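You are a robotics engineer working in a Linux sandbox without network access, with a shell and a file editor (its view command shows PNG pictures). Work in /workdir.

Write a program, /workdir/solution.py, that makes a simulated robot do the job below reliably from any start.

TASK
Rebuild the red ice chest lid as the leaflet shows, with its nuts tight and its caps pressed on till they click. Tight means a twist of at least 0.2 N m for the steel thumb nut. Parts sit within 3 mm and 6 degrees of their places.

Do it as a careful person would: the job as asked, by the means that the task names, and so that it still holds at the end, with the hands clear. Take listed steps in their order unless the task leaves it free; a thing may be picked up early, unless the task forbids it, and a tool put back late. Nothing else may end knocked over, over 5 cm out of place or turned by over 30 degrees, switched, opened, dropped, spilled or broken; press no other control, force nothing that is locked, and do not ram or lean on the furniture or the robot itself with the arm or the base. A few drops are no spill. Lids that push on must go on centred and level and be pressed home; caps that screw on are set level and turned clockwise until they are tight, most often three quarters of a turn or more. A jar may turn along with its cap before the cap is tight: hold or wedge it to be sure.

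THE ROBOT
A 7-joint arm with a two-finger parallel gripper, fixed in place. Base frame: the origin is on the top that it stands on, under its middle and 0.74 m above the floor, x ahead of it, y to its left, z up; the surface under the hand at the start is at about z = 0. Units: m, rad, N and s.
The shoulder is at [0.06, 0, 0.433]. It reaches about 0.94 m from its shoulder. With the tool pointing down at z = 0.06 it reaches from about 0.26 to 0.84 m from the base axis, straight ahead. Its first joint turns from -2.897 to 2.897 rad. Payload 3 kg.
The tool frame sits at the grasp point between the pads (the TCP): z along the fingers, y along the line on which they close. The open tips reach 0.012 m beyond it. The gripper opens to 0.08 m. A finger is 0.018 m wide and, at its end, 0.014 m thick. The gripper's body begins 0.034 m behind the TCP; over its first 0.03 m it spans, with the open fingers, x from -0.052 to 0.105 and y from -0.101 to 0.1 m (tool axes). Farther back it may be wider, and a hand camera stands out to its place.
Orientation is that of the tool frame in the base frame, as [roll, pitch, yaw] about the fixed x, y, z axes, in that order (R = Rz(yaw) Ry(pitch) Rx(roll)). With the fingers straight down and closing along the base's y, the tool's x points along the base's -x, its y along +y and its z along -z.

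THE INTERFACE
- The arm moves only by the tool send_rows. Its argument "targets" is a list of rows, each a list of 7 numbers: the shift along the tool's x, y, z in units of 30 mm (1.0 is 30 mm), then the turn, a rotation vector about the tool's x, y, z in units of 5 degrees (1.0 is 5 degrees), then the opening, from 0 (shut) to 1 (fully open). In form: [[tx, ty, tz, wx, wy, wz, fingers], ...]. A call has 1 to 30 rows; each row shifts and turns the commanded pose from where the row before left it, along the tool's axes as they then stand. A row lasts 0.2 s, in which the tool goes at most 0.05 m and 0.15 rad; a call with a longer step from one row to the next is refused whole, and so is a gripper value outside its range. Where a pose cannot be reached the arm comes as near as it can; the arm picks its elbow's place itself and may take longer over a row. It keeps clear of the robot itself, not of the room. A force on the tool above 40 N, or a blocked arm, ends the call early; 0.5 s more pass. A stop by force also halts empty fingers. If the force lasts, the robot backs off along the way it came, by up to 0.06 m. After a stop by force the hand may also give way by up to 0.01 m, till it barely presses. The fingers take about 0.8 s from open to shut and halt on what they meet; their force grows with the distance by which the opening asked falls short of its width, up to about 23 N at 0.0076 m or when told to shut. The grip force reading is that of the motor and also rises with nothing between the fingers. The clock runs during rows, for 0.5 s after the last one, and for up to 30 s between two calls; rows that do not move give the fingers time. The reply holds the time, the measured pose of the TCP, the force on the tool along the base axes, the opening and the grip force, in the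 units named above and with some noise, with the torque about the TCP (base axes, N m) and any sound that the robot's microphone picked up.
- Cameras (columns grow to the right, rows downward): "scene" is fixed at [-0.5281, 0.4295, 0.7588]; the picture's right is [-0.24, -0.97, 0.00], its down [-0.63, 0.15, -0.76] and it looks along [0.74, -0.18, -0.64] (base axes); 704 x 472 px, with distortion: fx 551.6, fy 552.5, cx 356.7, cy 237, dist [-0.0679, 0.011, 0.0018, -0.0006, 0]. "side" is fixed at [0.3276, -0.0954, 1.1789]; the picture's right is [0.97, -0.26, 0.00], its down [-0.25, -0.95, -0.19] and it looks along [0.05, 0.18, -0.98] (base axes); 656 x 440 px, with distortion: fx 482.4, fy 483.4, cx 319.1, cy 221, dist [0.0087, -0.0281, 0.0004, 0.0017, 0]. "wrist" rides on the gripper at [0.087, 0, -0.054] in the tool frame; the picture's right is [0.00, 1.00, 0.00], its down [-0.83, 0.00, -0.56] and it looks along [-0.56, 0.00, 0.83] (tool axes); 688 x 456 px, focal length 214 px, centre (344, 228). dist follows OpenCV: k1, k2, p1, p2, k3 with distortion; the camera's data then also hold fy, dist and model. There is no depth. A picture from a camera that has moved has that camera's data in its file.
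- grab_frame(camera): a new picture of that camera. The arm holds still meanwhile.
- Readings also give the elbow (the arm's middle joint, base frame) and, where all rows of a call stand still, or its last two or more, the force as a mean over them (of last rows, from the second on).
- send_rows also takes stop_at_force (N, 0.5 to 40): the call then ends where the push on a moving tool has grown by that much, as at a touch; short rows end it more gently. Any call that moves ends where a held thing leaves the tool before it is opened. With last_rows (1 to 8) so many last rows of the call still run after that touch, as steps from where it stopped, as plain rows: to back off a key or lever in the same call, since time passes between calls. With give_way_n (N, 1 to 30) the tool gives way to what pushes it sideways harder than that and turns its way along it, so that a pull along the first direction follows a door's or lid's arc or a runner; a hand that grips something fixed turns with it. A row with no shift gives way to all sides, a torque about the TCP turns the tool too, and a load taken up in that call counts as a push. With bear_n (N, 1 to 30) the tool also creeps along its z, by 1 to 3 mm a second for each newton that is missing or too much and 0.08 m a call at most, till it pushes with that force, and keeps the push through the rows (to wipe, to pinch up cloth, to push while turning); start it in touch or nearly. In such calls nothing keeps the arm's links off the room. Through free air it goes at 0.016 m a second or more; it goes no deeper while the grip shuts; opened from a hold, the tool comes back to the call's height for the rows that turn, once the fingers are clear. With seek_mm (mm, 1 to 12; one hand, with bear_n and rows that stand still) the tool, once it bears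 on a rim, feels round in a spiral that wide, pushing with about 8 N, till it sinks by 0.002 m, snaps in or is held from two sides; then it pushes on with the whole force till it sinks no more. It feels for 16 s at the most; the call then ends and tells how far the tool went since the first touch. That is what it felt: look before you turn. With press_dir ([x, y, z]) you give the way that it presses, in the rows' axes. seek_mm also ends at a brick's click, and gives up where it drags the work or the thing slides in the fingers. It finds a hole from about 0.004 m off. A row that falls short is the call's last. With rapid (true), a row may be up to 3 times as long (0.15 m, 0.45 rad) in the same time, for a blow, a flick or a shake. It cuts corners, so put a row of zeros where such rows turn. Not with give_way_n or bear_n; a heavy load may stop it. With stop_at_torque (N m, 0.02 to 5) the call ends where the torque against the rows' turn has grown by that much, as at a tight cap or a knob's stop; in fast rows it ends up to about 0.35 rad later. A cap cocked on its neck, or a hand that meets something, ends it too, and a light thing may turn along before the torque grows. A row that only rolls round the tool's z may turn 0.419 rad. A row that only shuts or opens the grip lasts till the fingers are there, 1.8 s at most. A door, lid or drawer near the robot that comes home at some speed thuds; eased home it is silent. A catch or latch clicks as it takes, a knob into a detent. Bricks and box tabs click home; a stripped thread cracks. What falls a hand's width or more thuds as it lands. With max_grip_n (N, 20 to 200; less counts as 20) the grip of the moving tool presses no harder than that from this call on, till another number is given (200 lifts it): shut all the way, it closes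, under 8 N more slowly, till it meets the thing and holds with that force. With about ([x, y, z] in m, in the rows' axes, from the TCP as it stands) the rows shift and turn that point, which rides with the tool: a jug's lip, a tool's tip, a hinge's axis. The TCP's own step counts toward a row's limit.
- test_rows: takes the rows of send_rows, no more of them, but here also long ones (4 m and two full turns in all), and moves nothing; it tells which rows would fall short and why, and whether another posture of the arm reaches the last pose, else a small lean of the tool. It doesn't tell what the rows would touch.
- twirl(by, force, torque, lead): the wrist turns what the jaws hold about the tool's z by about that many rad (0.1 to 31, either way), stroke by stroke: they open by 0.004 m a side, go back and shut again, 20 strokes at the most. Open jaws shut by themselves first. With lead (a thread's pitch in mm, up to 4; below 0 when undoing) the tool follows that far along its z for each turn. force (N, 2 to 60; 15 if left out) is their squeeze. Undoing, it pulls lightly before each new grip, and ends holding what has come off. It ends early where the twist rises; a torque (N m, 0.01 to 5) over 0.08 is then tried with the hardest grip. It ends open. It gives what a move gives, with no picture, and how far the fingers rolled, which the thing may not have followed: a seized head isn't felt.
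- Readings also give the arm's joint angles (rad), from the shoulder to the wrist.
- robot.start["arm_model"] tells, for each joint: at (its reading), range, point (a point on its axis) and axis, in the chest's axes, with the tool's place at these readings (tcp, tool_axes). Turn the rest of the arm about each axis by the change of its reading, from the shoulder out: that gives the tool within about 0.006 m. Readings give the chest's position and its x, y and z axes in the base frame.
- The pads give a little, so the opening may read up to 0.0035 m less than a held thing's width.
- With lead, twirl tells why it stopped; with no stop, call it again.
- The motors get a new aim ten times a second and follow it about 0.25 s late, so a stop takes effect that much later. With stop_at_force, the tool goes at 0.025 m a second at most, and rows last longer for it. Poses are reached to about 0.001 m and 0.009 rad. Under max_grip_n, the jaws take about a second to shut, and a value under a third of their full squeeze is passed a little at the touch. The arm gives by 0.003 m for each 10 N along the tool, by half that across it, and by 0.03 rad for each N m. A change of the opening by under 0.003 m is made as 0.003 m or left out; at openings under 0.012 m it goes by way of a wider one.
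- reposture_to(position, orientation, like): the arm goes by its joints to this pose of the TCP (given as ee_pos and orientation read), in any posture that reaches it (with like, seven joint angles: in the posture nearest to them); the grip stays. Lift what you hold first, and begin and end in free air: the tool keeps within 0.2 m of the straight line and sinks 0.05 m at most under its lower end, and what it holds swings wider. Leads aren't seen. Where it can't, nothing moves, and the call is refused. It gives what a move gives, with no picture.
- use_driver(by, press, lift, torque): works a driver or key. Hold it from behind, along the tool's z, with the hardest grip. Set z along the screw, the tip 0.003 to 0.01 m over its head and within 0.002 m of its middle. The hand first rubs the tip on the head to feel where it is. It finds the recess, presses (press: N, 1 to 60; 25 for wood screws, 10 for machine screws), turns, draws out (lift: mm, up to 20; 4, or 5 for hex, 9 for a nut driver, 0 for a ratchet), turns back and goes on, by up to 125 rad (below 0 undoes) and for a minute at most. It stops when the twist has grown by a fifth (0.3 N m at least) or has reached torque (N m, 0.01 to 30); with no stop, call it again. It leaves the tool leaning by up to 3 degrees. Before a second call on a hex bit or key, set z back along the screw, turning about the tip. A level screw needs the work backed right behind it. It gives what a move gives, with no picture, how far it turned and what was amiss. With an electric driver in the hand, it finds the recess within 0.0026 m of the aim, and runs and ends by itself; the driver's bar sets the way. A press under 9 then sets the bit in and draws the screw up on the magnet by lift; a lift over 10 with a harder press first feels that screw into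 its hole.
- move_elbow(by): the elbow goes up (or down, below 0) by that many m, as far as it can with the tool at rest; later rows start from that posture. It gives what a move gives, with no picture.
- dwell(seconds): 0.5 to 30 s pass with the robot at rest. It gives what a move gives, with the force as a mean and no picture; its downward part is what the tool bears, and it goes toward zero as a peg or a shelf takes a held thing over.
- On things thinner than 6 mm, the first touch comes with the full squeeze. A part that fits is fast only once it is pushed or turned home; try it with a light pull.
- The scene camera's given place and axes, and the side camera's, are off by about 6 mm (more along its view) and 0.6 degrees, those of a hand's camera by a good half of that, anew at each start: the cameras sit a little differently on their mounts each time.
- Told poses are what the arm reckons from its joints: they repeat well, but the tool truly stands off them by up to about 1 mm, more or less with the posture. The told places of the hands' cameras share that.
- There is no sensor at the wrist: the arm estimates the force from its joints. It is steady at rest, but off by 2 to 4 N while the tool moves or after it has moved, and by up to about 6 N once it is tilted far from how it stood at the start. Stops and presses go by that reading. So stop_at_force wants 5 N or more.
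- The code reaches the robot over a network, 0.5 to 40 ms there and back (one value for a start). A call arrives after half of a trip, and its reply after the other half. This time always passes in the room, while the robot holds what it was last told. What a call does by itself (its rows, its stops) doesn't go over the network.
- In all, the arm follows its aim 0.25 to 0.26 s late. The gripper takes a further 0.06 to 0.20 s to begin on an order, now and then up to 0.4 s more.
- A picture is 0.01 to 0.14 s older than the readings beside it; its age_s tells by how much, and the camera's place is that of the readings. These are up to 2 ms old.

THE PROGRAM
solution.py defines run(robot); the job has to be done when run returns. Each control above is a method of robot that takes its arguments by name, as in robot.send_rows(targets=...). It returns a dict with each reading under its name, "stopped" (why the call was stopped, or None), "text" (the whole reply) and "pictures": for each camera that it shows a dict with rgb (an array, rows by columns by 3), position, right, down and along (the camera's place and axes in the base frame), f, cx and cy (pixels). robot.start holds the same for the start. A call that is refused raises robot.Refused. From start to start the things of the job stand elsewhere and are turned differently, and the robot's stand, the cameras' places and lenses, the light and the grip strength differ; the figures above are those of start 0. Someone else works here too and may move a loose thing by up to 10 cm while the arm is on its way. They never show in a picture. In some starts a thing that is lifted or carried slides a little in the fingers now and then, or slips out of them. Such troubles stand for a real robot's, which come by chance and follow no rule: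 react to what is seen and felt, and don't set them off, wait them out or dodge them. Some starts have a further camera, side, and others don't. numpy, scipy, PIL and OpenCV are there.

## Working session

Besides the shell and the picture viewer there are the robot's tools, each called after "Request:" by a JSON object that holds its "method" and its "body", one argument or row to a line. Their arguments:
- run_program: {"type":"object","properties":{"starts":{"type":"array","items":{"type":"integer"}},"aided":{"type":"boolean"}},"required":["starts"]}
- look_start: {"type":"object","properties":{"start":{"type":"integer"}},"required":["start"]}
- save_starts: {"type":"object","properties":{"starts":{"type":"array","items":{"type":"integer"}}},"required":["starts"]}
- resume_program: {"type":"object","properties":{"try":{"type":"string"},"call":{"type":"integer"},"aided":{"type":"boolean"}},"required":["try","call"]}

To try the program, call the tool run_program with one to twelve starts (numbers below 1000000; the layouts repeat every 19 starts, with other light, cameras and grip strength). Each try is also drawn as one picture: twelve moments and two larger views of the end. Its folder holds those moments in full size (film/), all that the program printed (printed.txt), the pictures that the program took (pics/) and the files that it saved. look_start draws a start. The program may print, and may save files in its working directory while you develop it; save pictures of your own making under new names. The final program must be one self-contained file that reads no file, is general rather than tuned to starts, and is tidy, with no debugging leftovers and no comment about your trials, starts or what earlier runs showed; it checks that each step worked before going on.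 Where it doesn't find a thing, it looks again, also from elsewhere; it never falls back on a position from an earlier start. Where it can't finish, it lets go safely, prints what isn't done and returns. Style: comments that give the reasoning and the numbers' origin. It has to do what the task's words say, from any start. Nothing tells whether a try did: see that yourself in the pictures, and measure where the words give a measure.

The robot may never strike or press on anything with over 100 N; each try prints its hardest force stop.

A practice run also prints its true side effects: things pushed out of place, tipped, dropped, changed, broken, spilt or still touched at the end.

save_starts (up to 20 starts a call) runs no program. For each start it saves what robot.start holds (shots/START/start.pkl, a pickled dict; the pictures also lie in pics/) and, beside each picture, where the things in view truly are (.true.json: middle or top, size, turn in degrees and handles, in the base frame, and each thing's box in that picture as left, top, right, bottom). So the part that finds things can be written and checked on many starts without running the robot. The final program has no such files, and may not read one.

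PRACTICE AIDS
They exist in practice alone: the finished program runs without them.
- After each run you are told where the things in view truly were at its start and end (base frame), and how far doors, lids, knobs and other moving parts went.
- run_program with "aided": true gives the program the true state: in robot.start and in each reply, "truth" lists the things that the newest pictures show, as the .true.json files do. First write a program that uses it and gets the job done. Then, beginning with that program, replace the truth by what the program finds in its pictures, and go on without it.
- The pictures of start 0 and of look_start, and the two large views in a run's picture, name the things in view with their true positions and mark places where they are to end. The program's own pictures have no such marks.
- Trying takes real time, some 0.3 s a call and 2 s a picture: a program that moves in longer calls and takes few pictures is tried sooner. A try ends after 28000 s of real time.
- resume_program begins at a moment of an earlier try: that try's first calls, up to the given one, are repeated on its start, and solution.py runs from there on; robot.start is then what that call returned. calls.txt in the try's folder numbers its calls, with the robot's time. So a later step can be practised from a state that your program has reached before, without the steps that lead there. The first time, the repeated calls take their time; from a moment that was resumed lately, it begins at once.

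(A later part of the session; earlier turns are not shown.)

```bash
cd /workdir; cat dev/src/50_bench.py
```

```text
# ---------------------------------------------------------------------------
# What stands where, and the looks that find it out.
# ---------------------------------------------------------------------------

LEAFLET_LEAN = turn(x=60 * DEG)
LEAFLET_SIZE = (0.214, 0.306)  # half its width, and its length up the slope
LEAFLET_BEHIND = 0.236         # its foot stands about this far behind the nest's middle
NEIGHBOUR = -0.39              # another job fills the table to the left of this


class Bench:
    """The state of the workplace. Its frame is the nest's, with y pointing away from the robot."""

    CELL = 5 * MM
    LINE = np.arange(-0.9, 0.9, CELL)   # the cells' places along either axis

    def __init__(self):
        self.frame = None
        self.nest = None       # the shell's pose between its cleats
        self.shell = None
        self.leaflet = None    # the middle of its lower edge
        self.wood = None       # the cells that have been seen as bare table
        self.bounds = None     # how far the table has been seen to reach: right, near, far
        self.loose = []        # parts on the table
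        self.mounted = []      # parts on the shell, with poses in the shell's frame
        self.held = None       # the part in the hand, with its pose in the tool frame
        self.strays = []       # parts that have fallen, in the poses in which they were last known
        self.phantoms = []     # what looked like a part from afar, but not from close by
        self.reserved = []     # boxes round places that are to stay free

    def discard(self, part):
        """Strike a part off the list. One that lay awry was real, and has to be looked for again."""
        self.loose.remove(part)
        (self.strays if part.awry else self.phantoms).append(part)

    def settle(self, shell, views, paleness):
        """Begin the bench anew from the shell's pose."""
        self.nest = self.shell = self.frame = shell
        if carry(inverse(shell), [(*AXIS, 0)])[0, 1] > 0:
            self.frame = shell @ turn(z=np.pi)
        self.wood = None
        self.see_table(views, paleness)

    def wood_in(self, view, paleness):
        """The cells that a view shows as wood, which is much redder than the pale things."""
        x, y = np.meshgrid(self.LINE, self.LINE)
        pixels = view.project(carry(self.frame, np.stack([x, y, 0 * x], -1)))
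        wood = sample(view.redness * view.clear, pixels) > paleness + 0.28
        return binary_erosion(wood, iterations=1 + int(view.doubt / self.CELL))

    def see_table(self, views, paleness):
        """Extend the table's known bounds by the rows and columns that hold 10 cm of wood."""
        self.wood = np.any([self.wood_in(view, paleness) for view in views]
                           + [self.wood] * (self.wood is not None), 0)
        self.bounds = []
        for axis, side in ((0, 1), (1, -1), (1, 1)):
            lacking = (self.wood.sum(axis) * self.CELL < 0.1) & (side * self.LINE > 0.3)
            self.bounds.append(side * np.abs(self.LINE[lacking]).min(initial=0.9))

    def is_table(self, points):
        """For each set of points, whether all are over the table and most have been seen bare."""
        local = carry(inverse(self.frame), points)[..., :2]
        bare = sample(self.wood.astype(np.float32), (local - self.LINE[0]) / self.CELL)
        return (bare.mean(-1) > 0.6) & (local.min(-2) > (NEIGHBOUR, self.bounds[1] + 0.01)).all(-1)

    def furniture(self):
        """What the arm keeps off besides the job: walls, leaflets and the neighbouring job.

        Walls stand 1 cm beyond where the table ends, behind and to the right. Until the leaflet
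        has been seen it may be 8 cm along and 3 cm across from its place behind the nest.
        """
        right, _, far = self.bounds
        behind, (half, length) = self.frame @ shift(y=LEAFLET_BEHIND), LEAFLET_SIZE
        stand, along, across = (behind, 0.08, 0.03) if self.leaflet is None else (self.leaflet, 0, 0)
        return [Box((-half - along, 0, -0.2), (half + along, length, across), stand @ LEAFLET_LEAN, 8 * MM),
                Box((-0.8, 0, -0.2), (-0.29, length, 0.015), behind @ LEAFLET_LEAN),
                Box((-1.2, -0.15, 0), (NEIGHBOUR - 0.01, 0.3, 0.045), self.frame),
                Box((-1.2, -0.15, 0), (NEIGHBOUR - 0.07, 0.3, 0.2), self.frame),
                Box((-2, far, 0), (2, 2, 2), self.frame),
                Box((right, -2, 0), (2, 2, 2), self.frame)]

    def cleats(self):
        """The four strips of the nest, 12 mm high."""
        ends = [((-45, 99, 0), (45, 114, 12)), ((149, -38, 0), (164, 38, 12))]
        return [Box(np.array(low) * MM, np.array(high) * MM, self.nest @ turn(z=yaw))
                for (low, high), yaw in product(ends, (0, np.pi))]

    def shell_boxes(self):
        """The shell's body, its studs and posts, and what is mounted on it."""
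        boxes = [Box(SHELL_SIZE * (-1, -1, 0), SHELL_SIZE, self.shell)]
        boxes += [Box((*xy, DECK), (*xy, STUD_TOP - 3 * MM), self.shell, 3 * MM) for xy in (*STUDS, *POSTS)]
        return boxes + self.mounted_boxes(self.shell)

    def mounted_boxes(self, shell, pad=0.0):
        return [box for part in self.mounted for box in part.within(shell).boxes(pad)]

    def obstacles(self, *but):
        """All that stands in the hand's way, but for what it holds and the parts named."""
        if self.shell is None:
            return []
        lifted = any(part and part.kind in WHOLE for part in (self.held, *but))
        loose = [part.box(2 * MM) for part in self.loose if part not in but]
        return self.furniture() + self.cleats() + ([] if lifted else self.shell_boxes()) + loose

    def shell_edges(self, view, pose):
        """The deck's rim and the rims of its empty pockets, as far as they show."""
        rows = np.concatenate([RIM] + POCKET_RIMS)
        return rows[view.shows(carry(pose, rows[:, 0]), STAND + self.mounted_boxes(pose, 2 * MM))]

    def shell_in(self, view, near):
        """The shell's pose as one close view shows it round a point, or None.

        It includes the play of the arm's joints in that posture, so it suits the next move only.
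        """
        fit = EdgeFit([view], self.shell_edges, self.shell, (2.5 * MM, 2.5 * MM, 0.5 * MM, 0, 0, 1 * DEG),
                      bright=True, pivot=shift(*near))
        note("shell", round(fit.support, 2), fit.count, fit.change * fit.spread / MM, fit.doubt / MM)
        return shift(z=-fit.pose[2, 3]) @ fit.pose if fit.support > 0.7 and fit.count > 15 else None

    def find_leaflet(self, views, paleness):
        """Place the leaflet where its lower and right edges best part the white sheet from the wood."""
        half, slope = LEAFLET_SIZE[0], LEAFLET_LEAN[:3, 1]
        pairs = [((x, 0, 0) + gap * slope, (x, -gap, 0))
                 for x, gap in lattice(np.linspace(-half, half, 16), (3 * MM, 8 * MM))]
        pairs += [((half - gap, 0, 0) + up * slope, (half + gap, 0, 0) + up * slope)
                  for up, gap in lattice(np.arange(2, 26, 4) * MM, (3 * MM, 8 * MM, 14 * MM))]
        poses = np.array([self.frame @ level(*place) for place in lattice(
            np.arange(-0.09, 0.09, 4 * MM), np.arange(0.2, 0.27, 3 * MM), np.arange(-5, 6) * DEG)])
        points, scores = carry(poses, np.reshape(pairs, (-1, 3))), 0.0
        for view in [view for view in views if apart(view.pose, self.frame @ shift(y=LEAFLET_BEHIND)) < 0.6]:
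            pixels = view.project(points)
            wood = sample(np.clip((view.redness - paleness - 0.12) / 0.16, 0, 1).astype(np.float32), pixels)
            seen = sample(view.clear, pixels)
            scores += ((wood[:, 1::2] - wood[:, ::2]) * seen[:, 1::2] * seen[:, ::2]).sum(1)
        self.leaflet = poses[np.argmax(scores)]

    def plan(self, views, deck_colour, place=None, reach=2.0):
        """The table as the views show it, within `reach` of a place."""
        right, near, far = self.bounds
        middle = (inverse(self.frame) @ (self.frame if place is None else place))[:2, 3]
        low, high = np.maximum((NEIGHBOUR, near), middle - reach), np.minimum((right, far), middle + reach)
        shell = self.shell_boxes()[:1] + self.mounted_boxes(self.shell)
        plan = Plan(views, self.frame, low, np.maximum(high, low + 0.01), deck_colour, STAND + self.furniture() + shell)
        for box in self.cleats() + shell + [part.box(3 * MM) for part in self.loose if part.awry]:
            plan.exclude(box)
        return plan

    def relist(self, plan, covered):
        """Take the flat parts from a plan, as far as it is meant to have `covered` them."""
        parts = list(filter(covered, plan.parts()))
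        for part, phantom in product(parts, self.phantoms):
            if apart(part.pose, phantom.pose) < 8 * MM:
                part.merit /= 2
        self.loose = [part for part in self.loose if part.awry or not covered(part)] + parts
        note("listed", [(p.kind, p.pose[:2, 3].round(3).tolist(), round(float(p.merit), 2)) for p in parts])


class Eyes:
    """Aims the hand camera and keeps the bench up to date."""

    def __init__(self, arm, bench):
        self.arm, self.bench = arm, bench
        self.lens = Camera(arm.robot.start["pictures"]["wrist"])   # in the tool frame
        self.lens.pose = inverse(arm.pose) @ self.lens.pose
        self.mount = np.eye(4)
        self.deck_colour = np.array([125.0, 110.0, 90.0])   # beige; measured once the shell is found
        self.portraits = []    # the last views of the lid in good order

    @property
    def paleness(self):
        return np.log(self.deck_colour[0] / self.deck_colour[1])

    def snap(self):
        picture = self.arm.robot.grab_frame(camera="wrist")["pictures"]["wrist"]
        screens = self.bench.held.within(self.arm.pose).boxes(3 * MM) if self.bench.held else []
        view = View(picture, self.mount, past_hand(self.lens, self.arm.opening), 0.0, screens)
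        view.tool, view.posture = self.arm.aim, self.arm.joints
        return view

    def aims(self, target, distances, tilts=(0, 20, -20, 40), rows=(130, 210)):
        """Tool poses that show the target in the picture's middle column, from all sides."""
        poses = []
        for distance, tilt, row, yaw in product(distances, tilts, rows, np.arange(0, 360, 30)):
            ray = self.lens.pose[:3, :3] @ unit(np.array([0, (row - self.lens.centre[1]) / self.lens.focal[1], 1]))
            poses.append(shift(*target) @ turn(z=yaw * DEG) @ DOWN @ turn(y=tilt * DEG)
                         @ shift(*-(self.lens.eye + distance * ray)))
        return np.array(poses)

    def sharpness(self, poses, points):
        """For each tool pose and each point on a level face, the pixels to a millimetre; 0 if unseen."""
        clear = cv2.erode(past_hand(self.lens, self.arm.opening), np.ones((25, 25), np.uint8), borderValue=0)
        local = carry(np.linalg.inv(poses), points)
        seen = sample(clear, self.lens.project(local)) > 0
        eyes = carry(poses, [self.lens.eye])[:, 0]
        for box in STAND + (self.bench.furniture() if self.bench.shell is not None else []):
            seen &= ~box.hides(eyes[:, None], points)
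        distance = np.linalg.norm(points - eyes[:, None], axis=-1)
        steep = np.maximum(eyes[:, None, 2] - points[:, 2], 0) / distance
        return seen * self.lens.focal[0] * MM / distance * np.sqrt(steep)

    def look(self, poses, worth):
        """Take a picture from the worthiest of the poses that the arm can take with 12 mm to spare."""
        boxes = [Box(-box.half, box.half, box.frame, box.pad + 0.012) for box in self.bench.obstacles()]
        usable = (worth > 0) & (self.arm.hand_gap(poses, self.arm.opening, boxes, self.arm.load) > 6 * MM)
        order = [i for i in np.argsort(-worth) if usable[i]]
        for first in range(0, min(len(order), 320), 16):
            batch = order[first:first + 16]
            postures, costs = self.arm.postures(poses[batch][:, None], self.arm.opening, boxes, self.arm.load)
            gain = worth[batch] / worth[order[0]] - 0.15 * costs
            for k in [k for k in np.argsort(-gain) if np.isfinite(costs[k])][:3]:
                try:
                    self.arm.travel(poses[batch[k]], postures[k])
                except Trouble:
                    if self.arm.dropped:
                        raise
                    continue
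                return self.snap()
        return None

    def look_anew(self, target, points, distance, before):
        """A picture of the points round a target, from another side than the views `before`."""
        poses = self.aims(target, (distance, distance + 0.04))
        worth = np.minimum(self.sharpness(poses, points), 1.2).mean(1)
        for view in before:
            turned = wrap(np.array([heading(pose) for pose in poses]) - heading(view.tool))
            worth *= np.clip(np.abs(turned), 0.1, 1.3)
        return self.look(poses, worth)

    def look_round(self, target, points, distances):
        """Pictures of the points round a target, each from another side."""
        views = []
        for distance in distances:
            views += filter(None, [self.look_anew(target, points, distance, views)])
        return views

    # -- the shell --

    def find_shell(self):
        """Find the shell and give close views of it. Where the first pictures mislead, add some from high above."""
        pictures = self.arm.robot.start["pictures"]
        views = [View(picture, clear=past_hand(self.lens, WIDE) if camera == "wrist" else None)
                 for camera, picture in pictures.items()]
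        inward = np.append(AXIS + unit(self.arm.pose[:2, 3] - AXIS) * 0.33, 0.38)
        for again in range(3):
            for guess in shell_guesses(views)[:1 + again]:
                if close := self.study_shell(guess, views):
                    return close
            for yaw in np.arange(again * 45, 360, 90) * DEG:
                poses = np.array([shift(*inward) @ turn(z=yaw + more) @ DOWN for more in (0, 0.3, -0.3)])
                views += filter(None, [self.look(poses, np.ones(3))])
        raise Trouble("the lid shell was not found")

    def study_shell(self, guess, views):
        """Look at the shell from five sides, which also calibrates the camera's mount."""
        bench, matches, close, taken = self.bench, [], [], []
        bench.settle(guess, views, self.paleness)
        rims = np.concatenate([RIM] + POCKET_RIMS)[::4, 0]
        for distance in (0.26, 0.17, 0.15, 0.17, 0.15):
            view = self.look_anew((*bench.shell[:2, 3], DECK), carry(bench.shell, rims), distance, taken)
            if view is None:
                continue
            taken.append(view)
            # Before the first calibration the camera's distance is uncertain too: try three.
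            starts = [(0, (8 * MM, 8 * MM, 4 * MM, 0.005, 0.005, 2 * DEG))] if matches else [
                (z, (0.025, 0.025, 4 * MM, 0.005, 0.005, 5 * DEG)) for z in (-7 * MM, 0, 7 * MM)]
            fit = max((EdgeFit([view], bench.shell_edges, shift(z=z) @ bench.shell, spread, bright=True)
                       for z, spread in starts), key=lambda fit: fit.support)
            note("study", round(fit.support, 2), fit.count)
            if fit.support < 0.7 or fit.count < 60:
                views.append(view)
                if not matches:
                    return []
                continue
            matches += fit.matches
            close.append(view)
            self.mount, bench.shell = calibrate(matches, self.mount, bench.shell)
            for view in close:
                view.pose = view.told @ self.mount
            bench.settle(bench.shell, views + close, self.paleness)
        if len(close) < 3:
            return []
        bench.nest = bench.shell = self.hinge_side_out(close)
        ribs = carry(bench.shell, lattice((-0.059, 0, 0.059), np.linspace(-0.06, 0.06, 7), (DECK,)))
        self.deck_colour = np.median([colour for view in close for colour in
                                      sample(view.rgb, view.project(ribs)[None])[0][view.shows(ribs, STAND)]], axis=0)
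        return close

    def hinge_side_out(self, views):
        """Turn the shell's frame half round if its studs and pins stand where plain deck should be."""
        patch = lattice(np.arange(-5, 6) * MM, np.arange(-5, 6) * MM, (DECK,))
        marks = [(x + pin, y, 0) for (x, y), pin in product(STUDS, (-18 * MM, 0, 18 * MM))]
        roughness = []
        for pose in (self.bench.shell, self.bench.shell @ turn(z=np.pi)):
            patches = [(view, carry(pose, patch + mark)) for view, mark in product(views, marks)]
            greens = [sample(view.rgb, view.project(points)[None])[0, :, 1] for view, points in patches
                      if view.shows(points, STAND).all()]
            roughness.append(np.median([green.std() / green.mean() for green in greens] or [0]))
        return self.bench.shell @ turn(z=np.pi * (roughness[1] > roughness[0]))

    def follow_shell(self):
        """Measure the shell anew from two sides: work on it shifts it, and so may other people."""
        bench, views = self.bench, []
        for distances, doubts in (((0.17, 0.22), (4 * MM, 20 * MM)), ((0.28, 0.28), (20 * MM,))):
            views += self.look_round((*bench.shell[:2, 3], DECK), carry(bench.shell, RIM[::4, 0]), distances)
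            guesses = [bench.shell] if len(doubts) > 1 else [
                guess @ turn(z=np.pi * (guess[:, 0] @ bench.shell[:, 0] < 0)) for guess in shell_guesses(views)[:3]]
            for guess, doubt in product(guesses, doubts):
                fit = EdgeFit(views, bench.shell_edges, guess, (doubt, doubt, 0, 0, 0, doubt / 0.15), bright=True)
                note("follow", round(fit.support, 2), fit.count, (inverse(bench.shell) @ fit.pose)[:2, 3] / MM, heading(inverse(bench.shell) @ fit.pose) / DEG)
                if fit.support > 0.7 and fit.count > 60:
                    bench.shell = fit.pose
                    return views
        raise Trouble("the shell was not found again")

    # -- the table --

    def table_points(self, cell):
        """Points of the table, between the neighbouring job and the walls, that the arm might reach."""
        right, near, far = self.bench.bounds
        points = carry(self.bench.frame, lattice(np.arange(-0.36, right - 0.02, cell),
                                                 np.arange(near + 0.02, far - 0.02, cell), (0.01,)))
        taken = np.any([box.distance(points) < 0 for box in STAND + self.bench.furniture() + self.bench.shell_boxes()], 0)
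        return points[~taken & (np.linalg.norm(points[:, :2] - AXIS, axis=1) < 0.95)]

    def cover(self, views, enough=0.5):
        """Add pictures until they show all of the table with `enough` pixels to a millimetre."""
        points = self.table_points(0.04)
        poses = np.concatenate([self.aims(target, (0.3,), (0, -20, 30), (170,))[k % 2::2]
                                for k, target in enumerate(self.table_points(0.12))])
        poses = poses[self.arm.hand_gap(poses, self.arm.opening, self.bench.obstacles()) > 0.02]
        covers, wanted = self.sharpness(poses, points) > enough, np.ones(len(points), bool)
        while len(views) < 24:
            for view in views:
                wanted &= self.sharpness(view.tool[None], points)[0] < 0.95 * enough
            worth = (covers & wanted).sum(1).astype(float)
            view = self.look(poses, worth * (worth >= 2))
            if view is None:
                break
            views.append(view)
            self.bench.see_table([view], self.paleness)

    def survey(self, views):
        """List all loose parts. Once the leaflet is placed, more of the table is known to be open."""
        if self.bench.leaflet is None:
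            corner = carry(self.bench.frame, lattice(np.arange(0.12, 0.31, 0.03), (0.16, 0.19), (0,)))
            views += self.look_round(corner.mean(0), corner, (0.24, 0.24))
            self.bench.find_leaflet(views, self.paleness)
            note("leaflet", (inverse(self.bench.frame) @ self.bench.leaflet)[:2, 3] / MM)
        self.cover(views)
        self.bench.relist(self.bench.plan(views, self.deck_colour), lambda part: True)

    def look_about(self, place, radius):
        """A plan of the table round a place; it runs on by half a liner's length."""
        points = self.table_points(0.02)
        points = points[np.argsort(np.linalg.norm(points[:, :2] - place[:2, 3], axis=1))[:int(np.pi * (radius / 0.02) ** 2)]]
        views = self.look_round((*place[:2, 3], 0), points, (0.22, 0.22, 0.18))
        return self.bench.plan(views, self.deck_colour, place, radius + 0.16)

    def search(self, place, radius=0.13):
        """List anew the parts round a place; by default as far as someone may have moved one."""
        self.bench.relist(self.look_about(place, radius), lambda part: apart(part.pose, place) < radius)

    # -- parts that have fallen --

    def spots_on_lid(self, kind):
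        """Where the lid looks otherwise than in its last portraits, the likeliest spot first."""
        size = SHAPES[kind].radius
        spots = carry(self.bench.shell, lattice(np.arange(-0.18, 0.18, 3 * MM), np.arange(-0.13, 0.13, 3 * MM), (0.025, 0.037, 0.05)))
        spots = spots.reshape(-1, 3 * 3 * 29, 3)
        found = []
        for before in self.portraits:
            self.arm.travel(before.tool, before.posture)
            after = self.snap()
            clear, blur = (before.clear * after.clear).astype(np.float32), 0.6 * size * after.focal[0] / 0.2
            pixels = after.project(spots)
            change = sample(cv2.GaussianBlur(changes(before, after) * clear, (0, 0), blur), pixels)
            found.append(np.where(sample(clear, pixels) > 0.99, change, np.nan))
        # A change counts as far as both views show it, and half where only one can.
        score = np.nan_to_num(np.fmin.reduce(found) / (1 + np.isnan(found).sum(0))).ravel() if found else np.zeros(1)
        spots = spots.reshape(-1, 3)
        for _ in range(2):
            note("change", spots[score.argmax()], round(float(score.max()), 2))
            if score.max() < 0.08:
                break
            spot = spots[score.argmax()]
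            yield spot
            score[np.linalg.norm(spots - spot, axis=1) < size + 0.015] = 0

    def spots_on_table(self, kind, plan):
        for part in self.bench.loose:
            if part.merit > 0.55:
                plan.exclude(part.box(3 * MM))
        return plan.likely_spots(kind)

    def spots_for(self, stray):
        """Where a part that has gone astray may lie. The pictures are taken only as they are needed."""
        over_lid = self.bench.shell_boxes()[0].distance(stray.middle * (1, 1, 0)) < stray.shape.radius
        if over_lid:
            yield from self.spots_on_lid(stray.kind)
        yield from self.spots_on_table(stray.kind, self.look_about(stray.pose, 0.13))
        if not over_lid:
            yield from self.spots_on_lid(stray.kind)
        views = []
        self.cover(views)
        yield from self.spots_on_table(stray.kind, self.bench.plan(views, self.deck_colour))

    def study(self, kind, spot):
        """The part that lies at a spot in whatever way, as three close views show it; or None."""
        bench, size = self.bench, SHAPES[kind].radius
        views = self.look_round(spot, spot + np.c_[circle(size, sides=8), np.zeros(8)], (0.11 + 0.7 * size,) * 3)
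        if len(views) < 2:
            return None
        doubt, boxes = max(10 * MM, size / 4), bench.shell_boxes()
        part = fit_stray(views, ways_to_lie(kind, spot, doubt, [TABLE] + bench.cleats() + boxes), doubt, boxes)
        note("studied", kind, part.middle, round(part.merit, 2), "tilt", np.arccos(part.pose[2, 2].clip(-1, 1)) / DEG)
        feet = carry(part.pose, part.shape.corners)[part.shape.corners[:, 2] < 1 * MM, 2]
        if np.abs(feet).max() < 4 * MM:
            part.pose = fit_part(views, Part(kind, level(*part.pose[:2, 3], heading(part.pose))), 3 * MM, boxes).pose
        return Part(kind, part.pose, 1.0) if part.merit > 0.45 else None

    def hunt(self, stray):
        """Find a part that has fallen, and list it in place of whatever it was taken for."""
        bench = self.bench
        known = [part.within(bench.shell) for part in bench.mounted] + [part for part in bench.loose if part.merit > 0.55]
        for spot in self.spots_for(stray):
            part = self.study(stray.kind, spot)
            if part and all(np.linalg.norm(part.middle - other.middle) > 8 * MM for other in known):
                bench.loose = [other for other in bench.loose
                               if other.merit > 0.55 or part.box(5 * MM).distance(other.middle) > 0] + [part]
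                return

    def round_up(self):
        """Look for everything that has gone astray."""
        while self.bench.strays:
            self.arm.set_fingers(WIDE)
            self.hunt(self.bench.strays[0])
            self.bench.strays.pop(0)
```

```bash
cd /workdir; sed -n 1,260p dev/src/60_hands.py
```

```text
# ---------------------------------------------------------------------------
# Picking parts up and setting them down.
# ---------------------------------------------------------------------------

def in_hand(part_pose, tool, grip):
    """The part's pose in the tool frame once the pads have centred it and lie flat on it."""
    pose = inverse(tool) @ part_pose
    middle, axis = carry(pose, [grip.middle])[0], pose[:3, :3] @ grip.axis
    swing = np.cross(axis, (0, np.sign(axis[1]), 0))
    swing = unit(swing) * np.arcsin(np.linalg.norm(swing))
    return shift(middle[0], 0, middle[2]) @ turn(*swing) @ shift(*-middle) @ pose


def attitude(yaw, tilt=0, roll=0):
    """The hand with its camera toward `yaw`, leaning back by `tilt` and sideways by `roll` (degrees)."""
    return turn(z=yaw * DEG) @ DOWN @ turn(y=tilt * DEG) @ turn(x=roll * DEG)


class Grip:
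    """A way to take a part. It is given in mm and degrees, in the part's frame if that lies flat.

    The pads close at (x, y) on two faces `width` apart, the camera toward `yaw`, the lowest
    fingertip `tips` above the underside. For tight places the hand may lean back (`tilt`), or
    stand turned (`skew`) or off the middle (`aside`): closing then draws the light part into
    line. The price is 0 for the best grip, and under 1 for upright ones. For a part that lies
    awry the figures refer to another `frame`; such a rough grip only serves to lay it down anew.
    """

    def __init__(self, x, y, tips, yaw, width, price, tilt=0, skew=0, aside=0, frame=None):
        self.rough, frame = frame is not None, np.eye(4) if frame is None else frame
        self.width = width * MM
        self.span = (width + 2 * abs(aside) + 30 * abs(np.sin(skew * DEG))) * MM
        frame = frame @ shift(x * MM, y * MM, tips * MM + TIP * np.cos(tilt * DEG) + FINGER * abs(np.sin(tilt * DEG)))
        self.middle, self.axis = frame[:3, 3], (frame @ turn(z=yaw * DEG))[:3, 1]
        self.pose = frame @ attitude(yaw + skew, tilt) @ shift(y=aside * MM)
        self.price = price + bool(tilt) + abs(tilt) / 40 + bool(skew or aside) + abs(skew) / 15 + abs(aside) / 16

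    @property
    def held(self):
        return in_hand(np.eye(4), self.pose, self)


@cache
def grips_for(kind):
    tilts, across, along = (0, 15, -15, 30, 43), (90, -90), (0, 180)
    if "foam" in kind:
        # 12 mm of the block between the pads, which is as much as will stand proud of the deck.
        ys = (0, -20, 20) if kind == "long foam" else (0, -10, 10)
        grips = [Grip(0, y, 17, yaw, 41, abs(y) / 60, tilt) for y, yaw, tilt in product(ys, across, tilts)]
        grips += [Grip(0, y, 17, yaw, 41, abs(y) / 60, tilt, aside=aside)
                  for y, yaw, tilt, aside in product(ys, across, (0, 20), (-8, 8, -16, 16))]
        if kind == "short foam":
            grips += [Grip(0, 0, 17, yaw, 64, 0.6, tilt) for yaw, tilt in product(along, tilts)]
        return grips
    if kind in ("hinge", "latch"):
        # By the ends of the row of holes, so that a push on the stud cannot tip the plate.
        if kind == "hinge":
            holds = [(0, 1, 90, 50, 0), (0, 9, 90, 50, 0.7), (0, 3.5, 0, 33, 1.5), (-18, 9, 0, 44, 1.5), (18, 9, 0, 44, 1.5)]
        else:
            holds = [(0, -1, 90, 52, 0), (0, -9, 90, 52, 0.7), (0, -11, 0, 48, 1.5)]
        return [Grip(x, y, 1.5, yaw + half, width, price, tilt, skew=skew)
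                for (x, y, yaw, width, price), half, tilt, skew in product(holds, along, tilts, (0, -20, 20))]
    if kind == "liner":
        return [Grip(x, 0, 16.5, yaw, 17.4, abs(x) / 30, tilt) for x, yaw, tilt in product((0, -15, 15), along, tilts)]
    if kind == "shell":   # by the rib between the middle pockets, 2 mm off their floors
        return [Grip(0, y, 10, yaw, 16, abs(y) / 20, tilt) for y, yaw, tilt in product((0, -10, 10), across, tilts)]
    if kind == "lid":     # by the liner's handle, across it or end to end
        return [Grip(0, 0, 42, yaw, width, price, tilt) for yaws, width, price in ((along, 17.4, 0), (across, 70, 0.5))
                for yaw, tilt in product(yaws, tilts)]
    # At 9 mm the fingertips stay above the latch's hook beside a nut, and the liner's back beside a cap.
    # Under the stand's plate the hand has to lean far back, and only the fingers' ends get there.
    width, yaws = 24 if kind == "nut" else 17.5, range(0, 360, 15)
    return ([Grip(0, 0, 9, yaw, width, 0, tilt) for yaw, tilt in product(yaws, tilts)]
            + [Grip(0, 0, 9, yaw, width, 1, tilt, aside=aside) for yaw, tilt, aside in product(yaws, (0, 30), (-20, 20))]
            + [Grip(-short * np.cos(yaw * DEG), -short * np.sin(yaw * DEG), 6.5, yaw, width, short / 10, tilt)
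               for yaw, tilt, short in product(range(0, 360, 5), (43, 49, 55), (4, 7))])


def rough_grips(part):
    """The grips for a part that lies awry: on each pair of faces whose normal is about level."""
    x, y, z = np.eye(3)
    rim = [(np.cos(angle), np.sin(angle), 0) for angle in np.arange(0, 180, 15) * DEG]
    foam = [((0, along, 15), axis, width) for along in (0, -15, 15) for axis, width in ((x, 41), (z, 30))]
    holds = {"long foam": foam, "short foam": foam + [((0, 0, 15), y, 64)],
             "hinge": [((0, along, 4), x, 50) for along in (3, -6, 13)] + [((0, 3.5, 4), y, 33), ((0, 0, 4), z, 8)],
             "latch": [((0, along, 4), x, 52) for along in (-5, -16, 6)] + [((0, -11, 7), y, 48), ((0, -5, 4), z, 8)],
             "liner": [((along, 0, 26), y, 17.4) for along in (0, -15, 15)],
             "nut": [((0, 0, 13), axis, 24) for axis in rim] + [((0, 0, 9), z, 18)],
             "cap": [((0, 0, 8.5), axis, 17.5) for axis in rim] + [((0, 0, 8.5), z, 17)]}[part.kind]
    grips = []
    for middle, axis, width in holds:
        east, north, up = part.pose[:3, :3] @ axis
        if abs(up) < (0.7 if PERIOD[part.kind] else 0.3):
            frame = level(*carry(part.pose, [np.array(middle) * MM])[0, :2], np.arctan2(-east, north),
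                          carry(part.pose, [np.array(middle) * MM])[0, 2]) @ turn(x=np.arcsin(up))
            grips += [Grip(0, 0, -deep, yaw, width, (12 - deep) / 6 + 3 * abs(up) - bool(tilt), tilt, frame=inverse(part.pose) @ frame)
                      for deep, yaw, tilt in product((12, 9, 6, 3, 0), (0, 180), (0, 15, -15, -27, 30, 43))]
    return grips


def releases(kind, grip):
    """Poses over a level spot in which a part in a rough grip may be let go, with prices; the best first.

    The hand leans as far as the table allows, to bring the part upright or at least nearer to it.
    """
    hand, held, options = hand_spheres(grip.width + 6 * MM), grip.held, []
    for tilt, roll in product(range(-40, 66, 5), range(-50, 51, 10)):
        tool = attitude(0, tilt, roll)
        pose = turn(z=-heading(tool @ held)) @ tool @ held
        foot = carry(pose, SHAPES[kind].corners)[:, 2].min()
        fall = max(0, foot + 3 * MM - (carry(tool, hand[:, :3])[:, 2] - hand[:, 3]).min())
        lean = np.arccos(min(1, abs(pose[2, 2]) if "foam" in kind else max(-1, pose[2, 2])))
        price = lean / (8 * DEG) + fall / (4 * MM) + (abs(tilt) + abs(roll)) / 40
        options.append((price, shift(-pose[0, 3], -pose[1, 3], fall - foot) @ pose))
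    return sorted(options, key=lambda option: option[0])


@cache
def touches_for(kind):
    """Poses, in the part's frame, in which the shut fingers stand on its top; and their prices."""
    spots = {"hinge": [(0, 4, 8), (0, -7, 8), (-17, 0, 8), (17, 0, 8), (-18, 22, 12), (18, 22, 12)],
             "latch": [(0, -5, 8), (0, 7, 8), (-18, -14, 8), (18, -14, 8)],
             "liner": [(0, 0, 31), (-80, 0, 14.6), (80, 0, 14.6)]}.get(kind, [(0, 0, 30.5)])
    leans = [(0, 0), (20, 0), (-15, 0), (35, 0), *product((0, 15), (-32, -26, -15, 15, 26, 32))]
    poses, prices = [], []
    for (rank, spot), yaw, (tilt, roll) in product(enumerate(spots), range(0, 360, 10), leans):
        hand = attitude(yaw, tilt, roll)
        lowest = np.array([-FINGER * np.sign(hand[2, 0].round(3)), -14 * MM * np.sign(hand[2, 1].round(3)), TIP])
        poses.append(shift(*np.array(spot) * MM) @ hand @ shift(*-lowest))
        prices.append(rank / 10 + (abs(tilt) + abs(roll)) / 30)
    return np.array(poses), np.array(prices)


@dataclass(eq=False)
class Reach:
    """How to get at a part: the way leads along the fingers to the grip."""
    part: Part
    grip: Grip
    opening: float
    way: Way
    lift: Way = None   # the way by which the part could have come down


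class Hands:
    """Takes and leaves parts."""

    HOVER = 0.075   # this far back from a grip, the part is in the middle of the hand's picture
    LIFT = 0.05     # carried this high, a part clears everything on the table or on the shell
    TOUCH = 6       # N; the force reading wanders by up to 4 N while the arm moves
    REGRIP = 8.0    # the price of a grip that has to be changed before the part can be mounted

    def __init__(self, arm, bench, eyes):
        self.arm, self.bench, self.eyes = arm, bench, eyes
        self.grip = None
        self.origin = None    # where the held part was taken from
        self.way_out = []     # tool poses that lead from the work back to free air
        self.depth = 0        # how many parts are waiting for others to be moved
        self.doubted = None   # the pose of the part that last seemed to have moved under the hand

    def hold(self, part):
        self.bench.held = part
        self.arm.load = NOTHING if part is None else part.spheres

    def shut(self, kind):
        """Hard parts get the full grip, foam no more than it takes to hold it safely."""
        self.arm.set_fingers(0, max_grip_n=22 if "foam" in kind else 200)

    def feels(self, kind, grip):
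        """Whether the shut fingers have the part. Foam gives by about 17 mm, the pads by up to 3.5 mm."""
        give = 30 * MM if "foam" in kind else 5 * MM
        return grip.width - give < self.arm.opening < grip.width + 3 * MM

    def carefully(self, stopped=None):
        """Check a move that was made with a part in the hand."""
        kind = self.bench.held.kind
        if self.arm.dropped or not self.feels(kind, self.grip):
            raise Trouble(f"the {kind} slipped out of the fingers")
        if stopped:
            raise Trouble(f"a move with the {kind} was stopped: {stopped}")

    def back_out(self):
        """Go back to free air; gives the reason if that fails."""
        poses, self.way_out = self.way_out, []
        return self.arm.move(*poses, step=0.02) if poses else None

    # -- picking --

    def reaches(self, part, grips, boxes):
        """The free ways to those grips, with 7 mm beside each pad or, at a price, 3 mm."""
        own = part.boxes(-0.5 * MM) if PERIOD[part.kind] else []
        for span, (room, penalty) in product({grip.span for grip in grips}, ((14 * MM, 0), (6 * MM, 0.5))):
            some, opening = [grip for grip in grips if grip.span == span], min(WIDE, span + room)
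            ways = np.array([[part.pose @ grip.pose @ shift(z=-back) for back in (self.HOVER, 0.03, 0)] for grip in some])
            postures, costs = self.arm.postures(ways, opening, boxes + own)
            # The robot itself stays about 9 mm off its stand.
            for gap, others in ((8 * MM, boxes), (12 * MM, [])):
                costs += 100 * np.maximum(0, gap - self.arm.hand_gap(ways[:, -1], opening, others, table=False))
            costs += penalty
            for grip, poses, posture, cost in zip(some, ways, postures, costs):
                if np.isfinite(cost):
                    yield Reach(part, grip, opening, Way(cost + grip.price, poses, posture))

    def lifting(self, held, tool, grip, boxes):
        """The way by which a part, gripped at this tool pose, could have come down."""
        return self.arm.way_in([tool], grip.width, boxes, held.spheres, self.LIFT)

    def plan_pick(self, part, onward=lambda grip: 0.0, ignoring=()):
        """The cheapest Reach for a part, or None. `onward` gives the cost of going on from a grip."""
        boxes, grips = self.bench.obstacles(part, *ignoring), rough_grips(part) if part.awry else grips_for(part.kind)
        best, enough = None, np.inf   # reaches that cost more than `enough` will hardly be better in all
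        for price in sorted({int(grip.price) for grip in grips}):
            if price > enough:
                break
            found = self.reaches(part, [grip for grip in grips if int(grip.price) == price], boxes)
            for reach in sorted(found, key=lambda reach: reach.way.cost):
                if reach.way.cost > enough:
                    break
                there = reach.way.cost
                further = releases(part.kind, reach.grip)[0][0] if part.awry else onward(reach.grip)
                reach.way.cost += further
                if best is None or reach.way.cost < best.way.cost:
                    reach.lift = self.lifting(Part(part.kind, reach.grip.held), reach.way.poses[-1], reach.grip, boxes)
                if reach.lift:
                    best, enough = reach, there + (further if further >= self.REGRIP or part.awry else further / 2)
        return best

    def plan_any(self, parts, onward=lambda grip: 0.0):
        """The cheapest Reach for one of the parts; or None, after moving something so that there may be one."""
        if reaches := [reach for part in parts if (reach := self.plan_pick(part, onward))]:
            return min(reaches, key=lambda reach: reach.way.cost)
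        if not (any(self.make_way(part, onward) for part in parts) or any(map(self.drag, parts))):
            raise Blocked(f"no {parts[0].kind} can be reached", parts[0].pose)
        return None

    def inspect(self, part, view):
        """Measure a part in a close view; the first time, try the kinds it may have been taken for."""
        if part.kind in WHOLE:
            pose = self.bench.shell_in(view, part.pose[:3, 3])
            if pose is None:
                self.eyes.follow_shell()
                raise Trouble("the shell had moved")
            part.pose = pose
            return
        guesses = [part]
        if part.merit < 1:
            middle = part.box().frame
            for kind in next(rivals for rivals in RIVALS if part.kind in rivals):
                centre = Part(kind, np.eye(4)).box().frame[:3, 3]
                guesses += [Part(kind, middle @ turn(z=yaw) @ shift(-centre[0], -centre[1], -middle[2, 3]))
                            for yaw in ((0, np.pi) if PERIOD[kind] > np.pi else (0,)) if yaw or kind != part.kind]
        fits = [fit_part([view], guess, (4 if part.awry else 8) * MM, self.bench.shell_boxes()) for guess in guesses]
        best = np.argmax([fit.support + 0.06 * (guess is part) for fit, guess in zip(fits, guesses)])
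        note("inspect", [(g.kind, round(f.support, 2), f.count) for g, f in zip(guesses, fits)], (fits[best].pose[:3, 3] - part.pose[:3, 3]) / MM)
        if fits[best].support < (0.3 if part.awry else 0.45) or fits[best].count < 15:
            self.bench.discard(part)
            raise Missing(f"the {part.kind} is not where it was seen", part.pose)
        part.kind, part.pose, part.merit = guesses[best].kind, fits[best].pose, 1.0

    def has_moved(self, part):
        """A last look before closing: an oblong part may have slid along the pads unfelt."""
```

```bash
cd /workdir; sed -n 261,500p dev/src/60_hands.py
```

```text
        if not PERIOD[part.kind] or part.kind in WHOLE or part.awry or (
                self.doubted is not None and differ(self.doubted, part.pose) < 3 * MM):
            return False
        fit = fit_part([self.eyes.snap()], part, 8 * MM)
        note("last look", round(fit.support, 2), fit.count, (fit.pose[:3, 3] - part.pose[:3, 3]) / MM)
        self.doubted = part.pose if fit.support < 0.3 or apart(fit.pose, part.pose) > 3 * MM else None
        return self.doubted is not None

    def missed(self, part, message):
        """The Trouble after a grip that failed; it may well have upset a part that lay awry."""
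        if part.awry:
            self.bench.discard(part)
        return Missing(message, part.pose)

    def pick(self, reach):
        """Look once more from above a part, take it and lift it. Gives False if it has to be planned anew."""
        arm, part, grip = self.arm, reach.part, reach.grip
        kind, hover, boxes = part.kind, reach.way.poses[0], self.bench.obstacles(part)
        arm.set_fingers(reach.opening)
        arm.travel(hover, reach.way.posture)
        self.inspect(part, self.eyes.snap())
        goal = part.pose @ grip.pose
        if not PERIOD[kind]:
            goal[:3, :3] = hover[:3, :3]
        if (part.kind != kind or differ(goal, reach.way.poses[-1]) > 0.03
                or arm.hand_gap(goal[None], reach.opening, boxes)[0] < -1.5 * MM):
            return False
        self.way_out = [goal @ shift(z=-self.HOVER)]
        stopped = arm.move(goal @ shift(z=-0.035))
        for force in (self.TOUCH, 1.5 * self.TOUCH) * (not stopped):   # the first stop may be a false one
            if arm.move(goal, stop_at_force=force) in (None, OUT_OF_REACH):
                break
        if np.linalg.norm(arm.pose[:3, 3] - goal[:3, 3]) > (5 * MM if arm.told(OUT_OF_REACH) else 2.5 * MM):
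            arm.vain.append(goal)
            raise self.missed(part, f"the fingers did not get down to the {kind}")
        if self.has_moved(part):
            self.back_out()
            return False
        self.shut(kind)
        gripped = arm.pose
        if not self.feels(kind, grip):
            width = arm.opening
            arm.set_fingers(reach.opening)
            raise self.missed(part, f"the fingers closed to {width / MM:.0f} mm on the {kind}")
        if part.awry and arm.move(shift(z=15 * MM) @ arm.aim, step=0.004, stop_at_force=9) and not arm.dropped:
            arm.set_fingers(reach.opening)
            raise self.missed(part, f"the {kind} is stuck")
        self.bench.loose = [other for other in self.bench.loose if other is not part]
        self.grip, self.origin = grip, part.pose
        self.hold(Part(kind, in_hand(part.pose, gripped, grip), 1.0))
        if way := self.lifting(self.bench.held, arm.aim, grip, boxes):
            self.way_out = list(way.poses[-2::-1])
        self.carefully(self.back_out())
        return True

    def take(self, plan):
        """Pick what `plan()` gives; plan anew if it gives nothing yet, or if a close look changes the plan."""
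        for _ in range(20):
            if (reach := plan()) and self.pick(reach):
                return
        raise Trouble("no part could be taken")

    # -- setting down --

    def plan_place(self, places, held, grip, prices=0.0):
        """The cheapest Way that sets the held part down in one of the poses, or None."""
        return self.arm.way_in([place @ inverse(held.pose) for place in places], min(WIDE, grip.width + 6 * MM),
                               self.bench.obstacles(held), held.spheres, self.LIFT, prices)

    def bring(self, way):
        """Carry the held part along a way until it is over the end."""
        self.arm.travel(way.poses[0], way.posture)
        self.way_out = list(way.poses[-2::-1])
        self.carefully(self.arm.move(*way.poses[1:-1], step=0.02, stop_at_force=15))

    def let_go(self):
        """Ease off first, or the fingertips would be pressed onto whatever bears the part."""
        self.arm.move(shift(z=1.2 * MM) @ self.arm.aim)
        self.arm.set_fingers(self.grip.width + 6 * MM)
        self.hold(None)

    def set_down(self, way, part):
        """Carry the held part along a Way and lower it till it touches; it should then lie as `part` says."""
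        arm, goal = self.arm, way.poses[-1]
        self.bring(way)
        self.carefully(arm.move(shift(z=min(15 * MM, arm.aim[2, 3] - goal[2, 3])) @ goal))
        for _ in range(2):   # the first stop may be a false one
            if arm.pose[2, 3] > goal[2, 3] + 2 * MM:
                arm.move(shift(z=-1 * MM) @ goal, step=0.003, stop_at_force=self.TOUCH)
                self.carefully()
        self.let_go()
        if self.grip.rough:
            self.bench.strays.append(part)
        elif part.kind in WHOLE:
            self.bench.shell = part.pose
        else:
            self.bench.loose.append(part)
        self.back_out()
        self.eyes.round_up()

    def free_places(self, kind, yaws, boxes, margin):
        """Poses in which a part would lie on bare table, `margin` off the boxes."""
        body = SHAPES[kind].spheres
        body = body[body[:, 2] < 6 * MM]
        places = np.array([level(*spot[:2], heading(self.bench.frame) + yaw)
                           for spot, yaw in product(self.eyes.table_points(0.03), yaws)])
        places = places[self.bench.is_table(carry(places, body[:, :3]))]
        return places[clearance(boxes + STAND, carry(places, body[:, :3]), body[:, 3]) > margin]

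    def awkwardness(self, part, spots):
        """How hard the part would be to take at each spot: for walls, neighbours and the arm's reach."""
        cramped = np.min([box.distance(spots + (0, 0, 0.08)) for box in self.bench.furniture() + STAND], 0)
        crowded = np.min([box.distance(spots) for box in self.bench.obstacles(part)], 0) - part.shape.radius
        stretch = np.abs(np.linalg.norm(spots[:, :2] - AXIS, axis=1) - 0.48)
        return 10 * (np.maximum(0, 0.125 - cramped) + np.maximum(0, 0.03 - crowded) + np.maximum(0, stretch - 0.18))

    def put_aside(self, onward=lambda grip: 0.0):
        """Set the held part down on a free spot near by, from which it can be taken in a good grip."""
        arm, bench, held, rough = self.arm, self.bench, self.bench.held, self.grip.rough
        yaws = np.arange(0, 360, 30) * DEG
        places = self.free_places(held.kind, yaws if PERIOD[held.kind] else (0,), bench.obstacles() + bench.reserved,
                                  0.025 if rough else 0.015)
        spots = places[:, :3, 3]
        price = np.linalg.norm(spots[:, :2] - arm.pose[:2, 3], axis=1) + self.awkwardness(held, spots)
        # Each spot is tried in all its free turns; the place that the part came from comes last.
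        choices = [places[(spots == spot).all(1)] for spot in dict.fromkeys(map(tuple, spots[np.argsort(price)]))][:12]
        if not PERIOD[held.kind]:
            choices = [[choice[0] @ turn(z=yaw) for yaw in yaws] for choice in choices]
        rests = [pose for _, pose in releases(held.kind, self.grip)[:24:3]] if rough else [np.eye(4)]
        for rest, choice in product(rests, choices):
            if way := self.plan_place(choice @ rest, held, self.grip):
                part = Part(held.kind, choice[way.choice], 1.0)
                if (reach := self.plan_pick(part, onward)) and reach.way.cost < self.REGRIP:
                    return self.set_down(way, part)
        if way := self.plan_place([self.origin], held, self.grip):
            return self.set_down(way, Part(held.kind, self.origin, 1.0))
        raise Trouble(f"there is no free spot for the {held.kind}")

    def clear(self, in_way, areas=()):
        """Move all parts that are `in_way` to places outside the areas; gives whether any was moved."""
        kept, moved = self.bench.reserved, False
        self.bench.reserved, self.depth = kept + list(areas), self.depth + 1
        try:
            for _ in range(30):
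                if not (parts := list(filter(in_way, self.bench.loose))):
                    break
                reach, moved = self.plan_any(parts), True
                if reach and self.pick(reach):
                    self.put_aside()
        except Blocked as trouble:
            note(trouble)
        finally:
            self.bench.reserved, self.depth = kept, self.depth - 1
        return moved

    def make_way(self, part, onward):
        """Move the parts that block the hand's way to a part, or the lift after it; gives whether any was moved."""
        near = [other for other in self.bench.loose if other is not part and apart(other.pose, part.pose) < 0.4]
        if self.depth > 2 or not (reach := self.plan_pick(part, onward, near)):
            return False
        reach = self.plan_pick(part, onward, [other for other in near if self.plan_pick(other)]) or reach
        body = Part(part.kind, reach.grip.held)
        down, up = (np.concatenate([np.linspace(a, b, 8) for a, b in zip(way.poses, way.poses[1:])])
                    for way in (reach.way, reach.lift))

        def blocks(other):
            boxes = [other.box(3 * MM)]
            return other is not part and apart(other.pose, part.pose) > 5 * MM and min(
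                clearance(boxes, carry(poses, shape[:, :3]), shape[:, 3]).min() - margin for poses, shape, margin in (
                    (down, hand_spheres(reach.opening), 0), (up, hand_spheres(reach.grip.width + 6 * MM), 0),
                    (up[:-7], body.spheres, 0), (up[:1], body.spheres, 6 * MM))) < 0

        return self.clear(blocks, [body.within(pose).box(0.06) for pose in reach.lift.poses])

    def plan_drag(self, part):
        """The Way that sets the shut fingers on a part and slides it toward a handier spot, or None."""
        arm, boxes = self.arm, self.bench.obstacles(part)
        touches, prices = touches_for(part.kind)
        touches = part.pose @ touches
        gaps = arm.hand_gap(touches, 0, boxes, table=False)
        prices = prices + 100 * np.maximum(0, 8 * MM - gaps)
        order = [k for k in np.argsort(prices) if gaps[k] > 0][:300]
        if not order:
            return None
        ways = np.array([[touch @ shift(z=-self.HOVER), touch] for touch in touches[order]])
        costs = arm.postures(ways, 0, boxes)[1] + prices[order]
        ways = ways[[k for k in np.argsort(costs)[:12] if np.isfinite(costs[k])]]
        moves = np.array([(far * np.cos(angle), far * np.sin(angle), 0)
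                          for far, angle in product((0.03, 0.06, 0.09), np.arange(0, 360, 15) * DEG)])
        # On its way the part must come no closer to anything than it is now, or than 5 mm.
        body = part.spheres
        swept = body[:, :3] + np.linspace(0, moves, 9, axis=1)[:, :, None]
        gaps = clearance(boxes + STAND, swept, body[:, 3])
        moves = moves[(gaps.min(1) > min(gaps[0, 0], 5 * MM) - 0.5 * MM) & self.bench.is_table(swept[:, -1])]
        price = self.awkwardness(part, part.pose[:3, 3] + moves) + np.linalg.norm(moves, axis=1)
        fallback = None
        for move in moves[np.argsort(price)[:16]] if len(ways) else ():
            stroke = move * (2 if "foam" in part.kind else 1)   # foam clings to the table as it does to the tips
            paths = np.array([[hover, touch, shift(*stroke / 2) @ touch, shift(*stroke) @ touch, shift(*stroke) @ hover]
                              for hover, touch in ways])
            postures, costs = arm.postures(paths, 0, boxes)
            best = np.argmin(costs + np.arange(len(costs)) / 10)
            if np.isfinite(costs[best]):
                way = Way(costs[best], paths[best], postures[best])
                if self.plan_pick(Part(part.kind, shift(*move) @ part.pose), ignoring=[part]):
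                    return way
                fallback = fallback or way
        return fallback

    def drag(self, part):
        """Slide a flat part that cannot be gripped where it lies; gives whether there was a way to.

        The fingertips press 2 mm into it, with about 5 N. It follows them only part of the way.
        """
        arm, before = self.arm, part.pose
        way = self.plan_drag(part) if PERIOD[part.kind] and part.kind not in WHOLE and not part.awry else None
        if way is None:
            return False
        arm.set_fingers(0)
        arm.travel(way.poses[0], way.posture)
        self.inspect(part, self.eyes.snap())
        if differ(part.pose, before) > 0.02:
            return True
        hover, touch, middle, end, _ = shift(*part.pose[:3, 3] - before[:3, 3]) @ way.poses
        self.way_out, above = [hover], shift(z=4 * MM) @ touch
        if arm.move(above @ shift(z=-0.02)) or arm.move(above, stop_at_force=8):
            arm.vain.append(touch)
            raise Missing(f"the fingers did not get down to the {part.kind}", part.pose)
        arm.move(shift(z=-2 * MM) @ touch, step=0.002)
        arm.move(shift(z=-2 * MM) @ end, step=0.005, stop_at_force=15)
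        self.way_out = [shift(z=6 * MM) @ arm.aim, arm.aim @ shift(z=-self.HOVER)]
        self.back_out()
        arm.set_fingers(WIDE)
        self.eyes.search(shift(*(middle - touch)[:3, 3] / 2) @ part.pose, 0.09)
        return True
```

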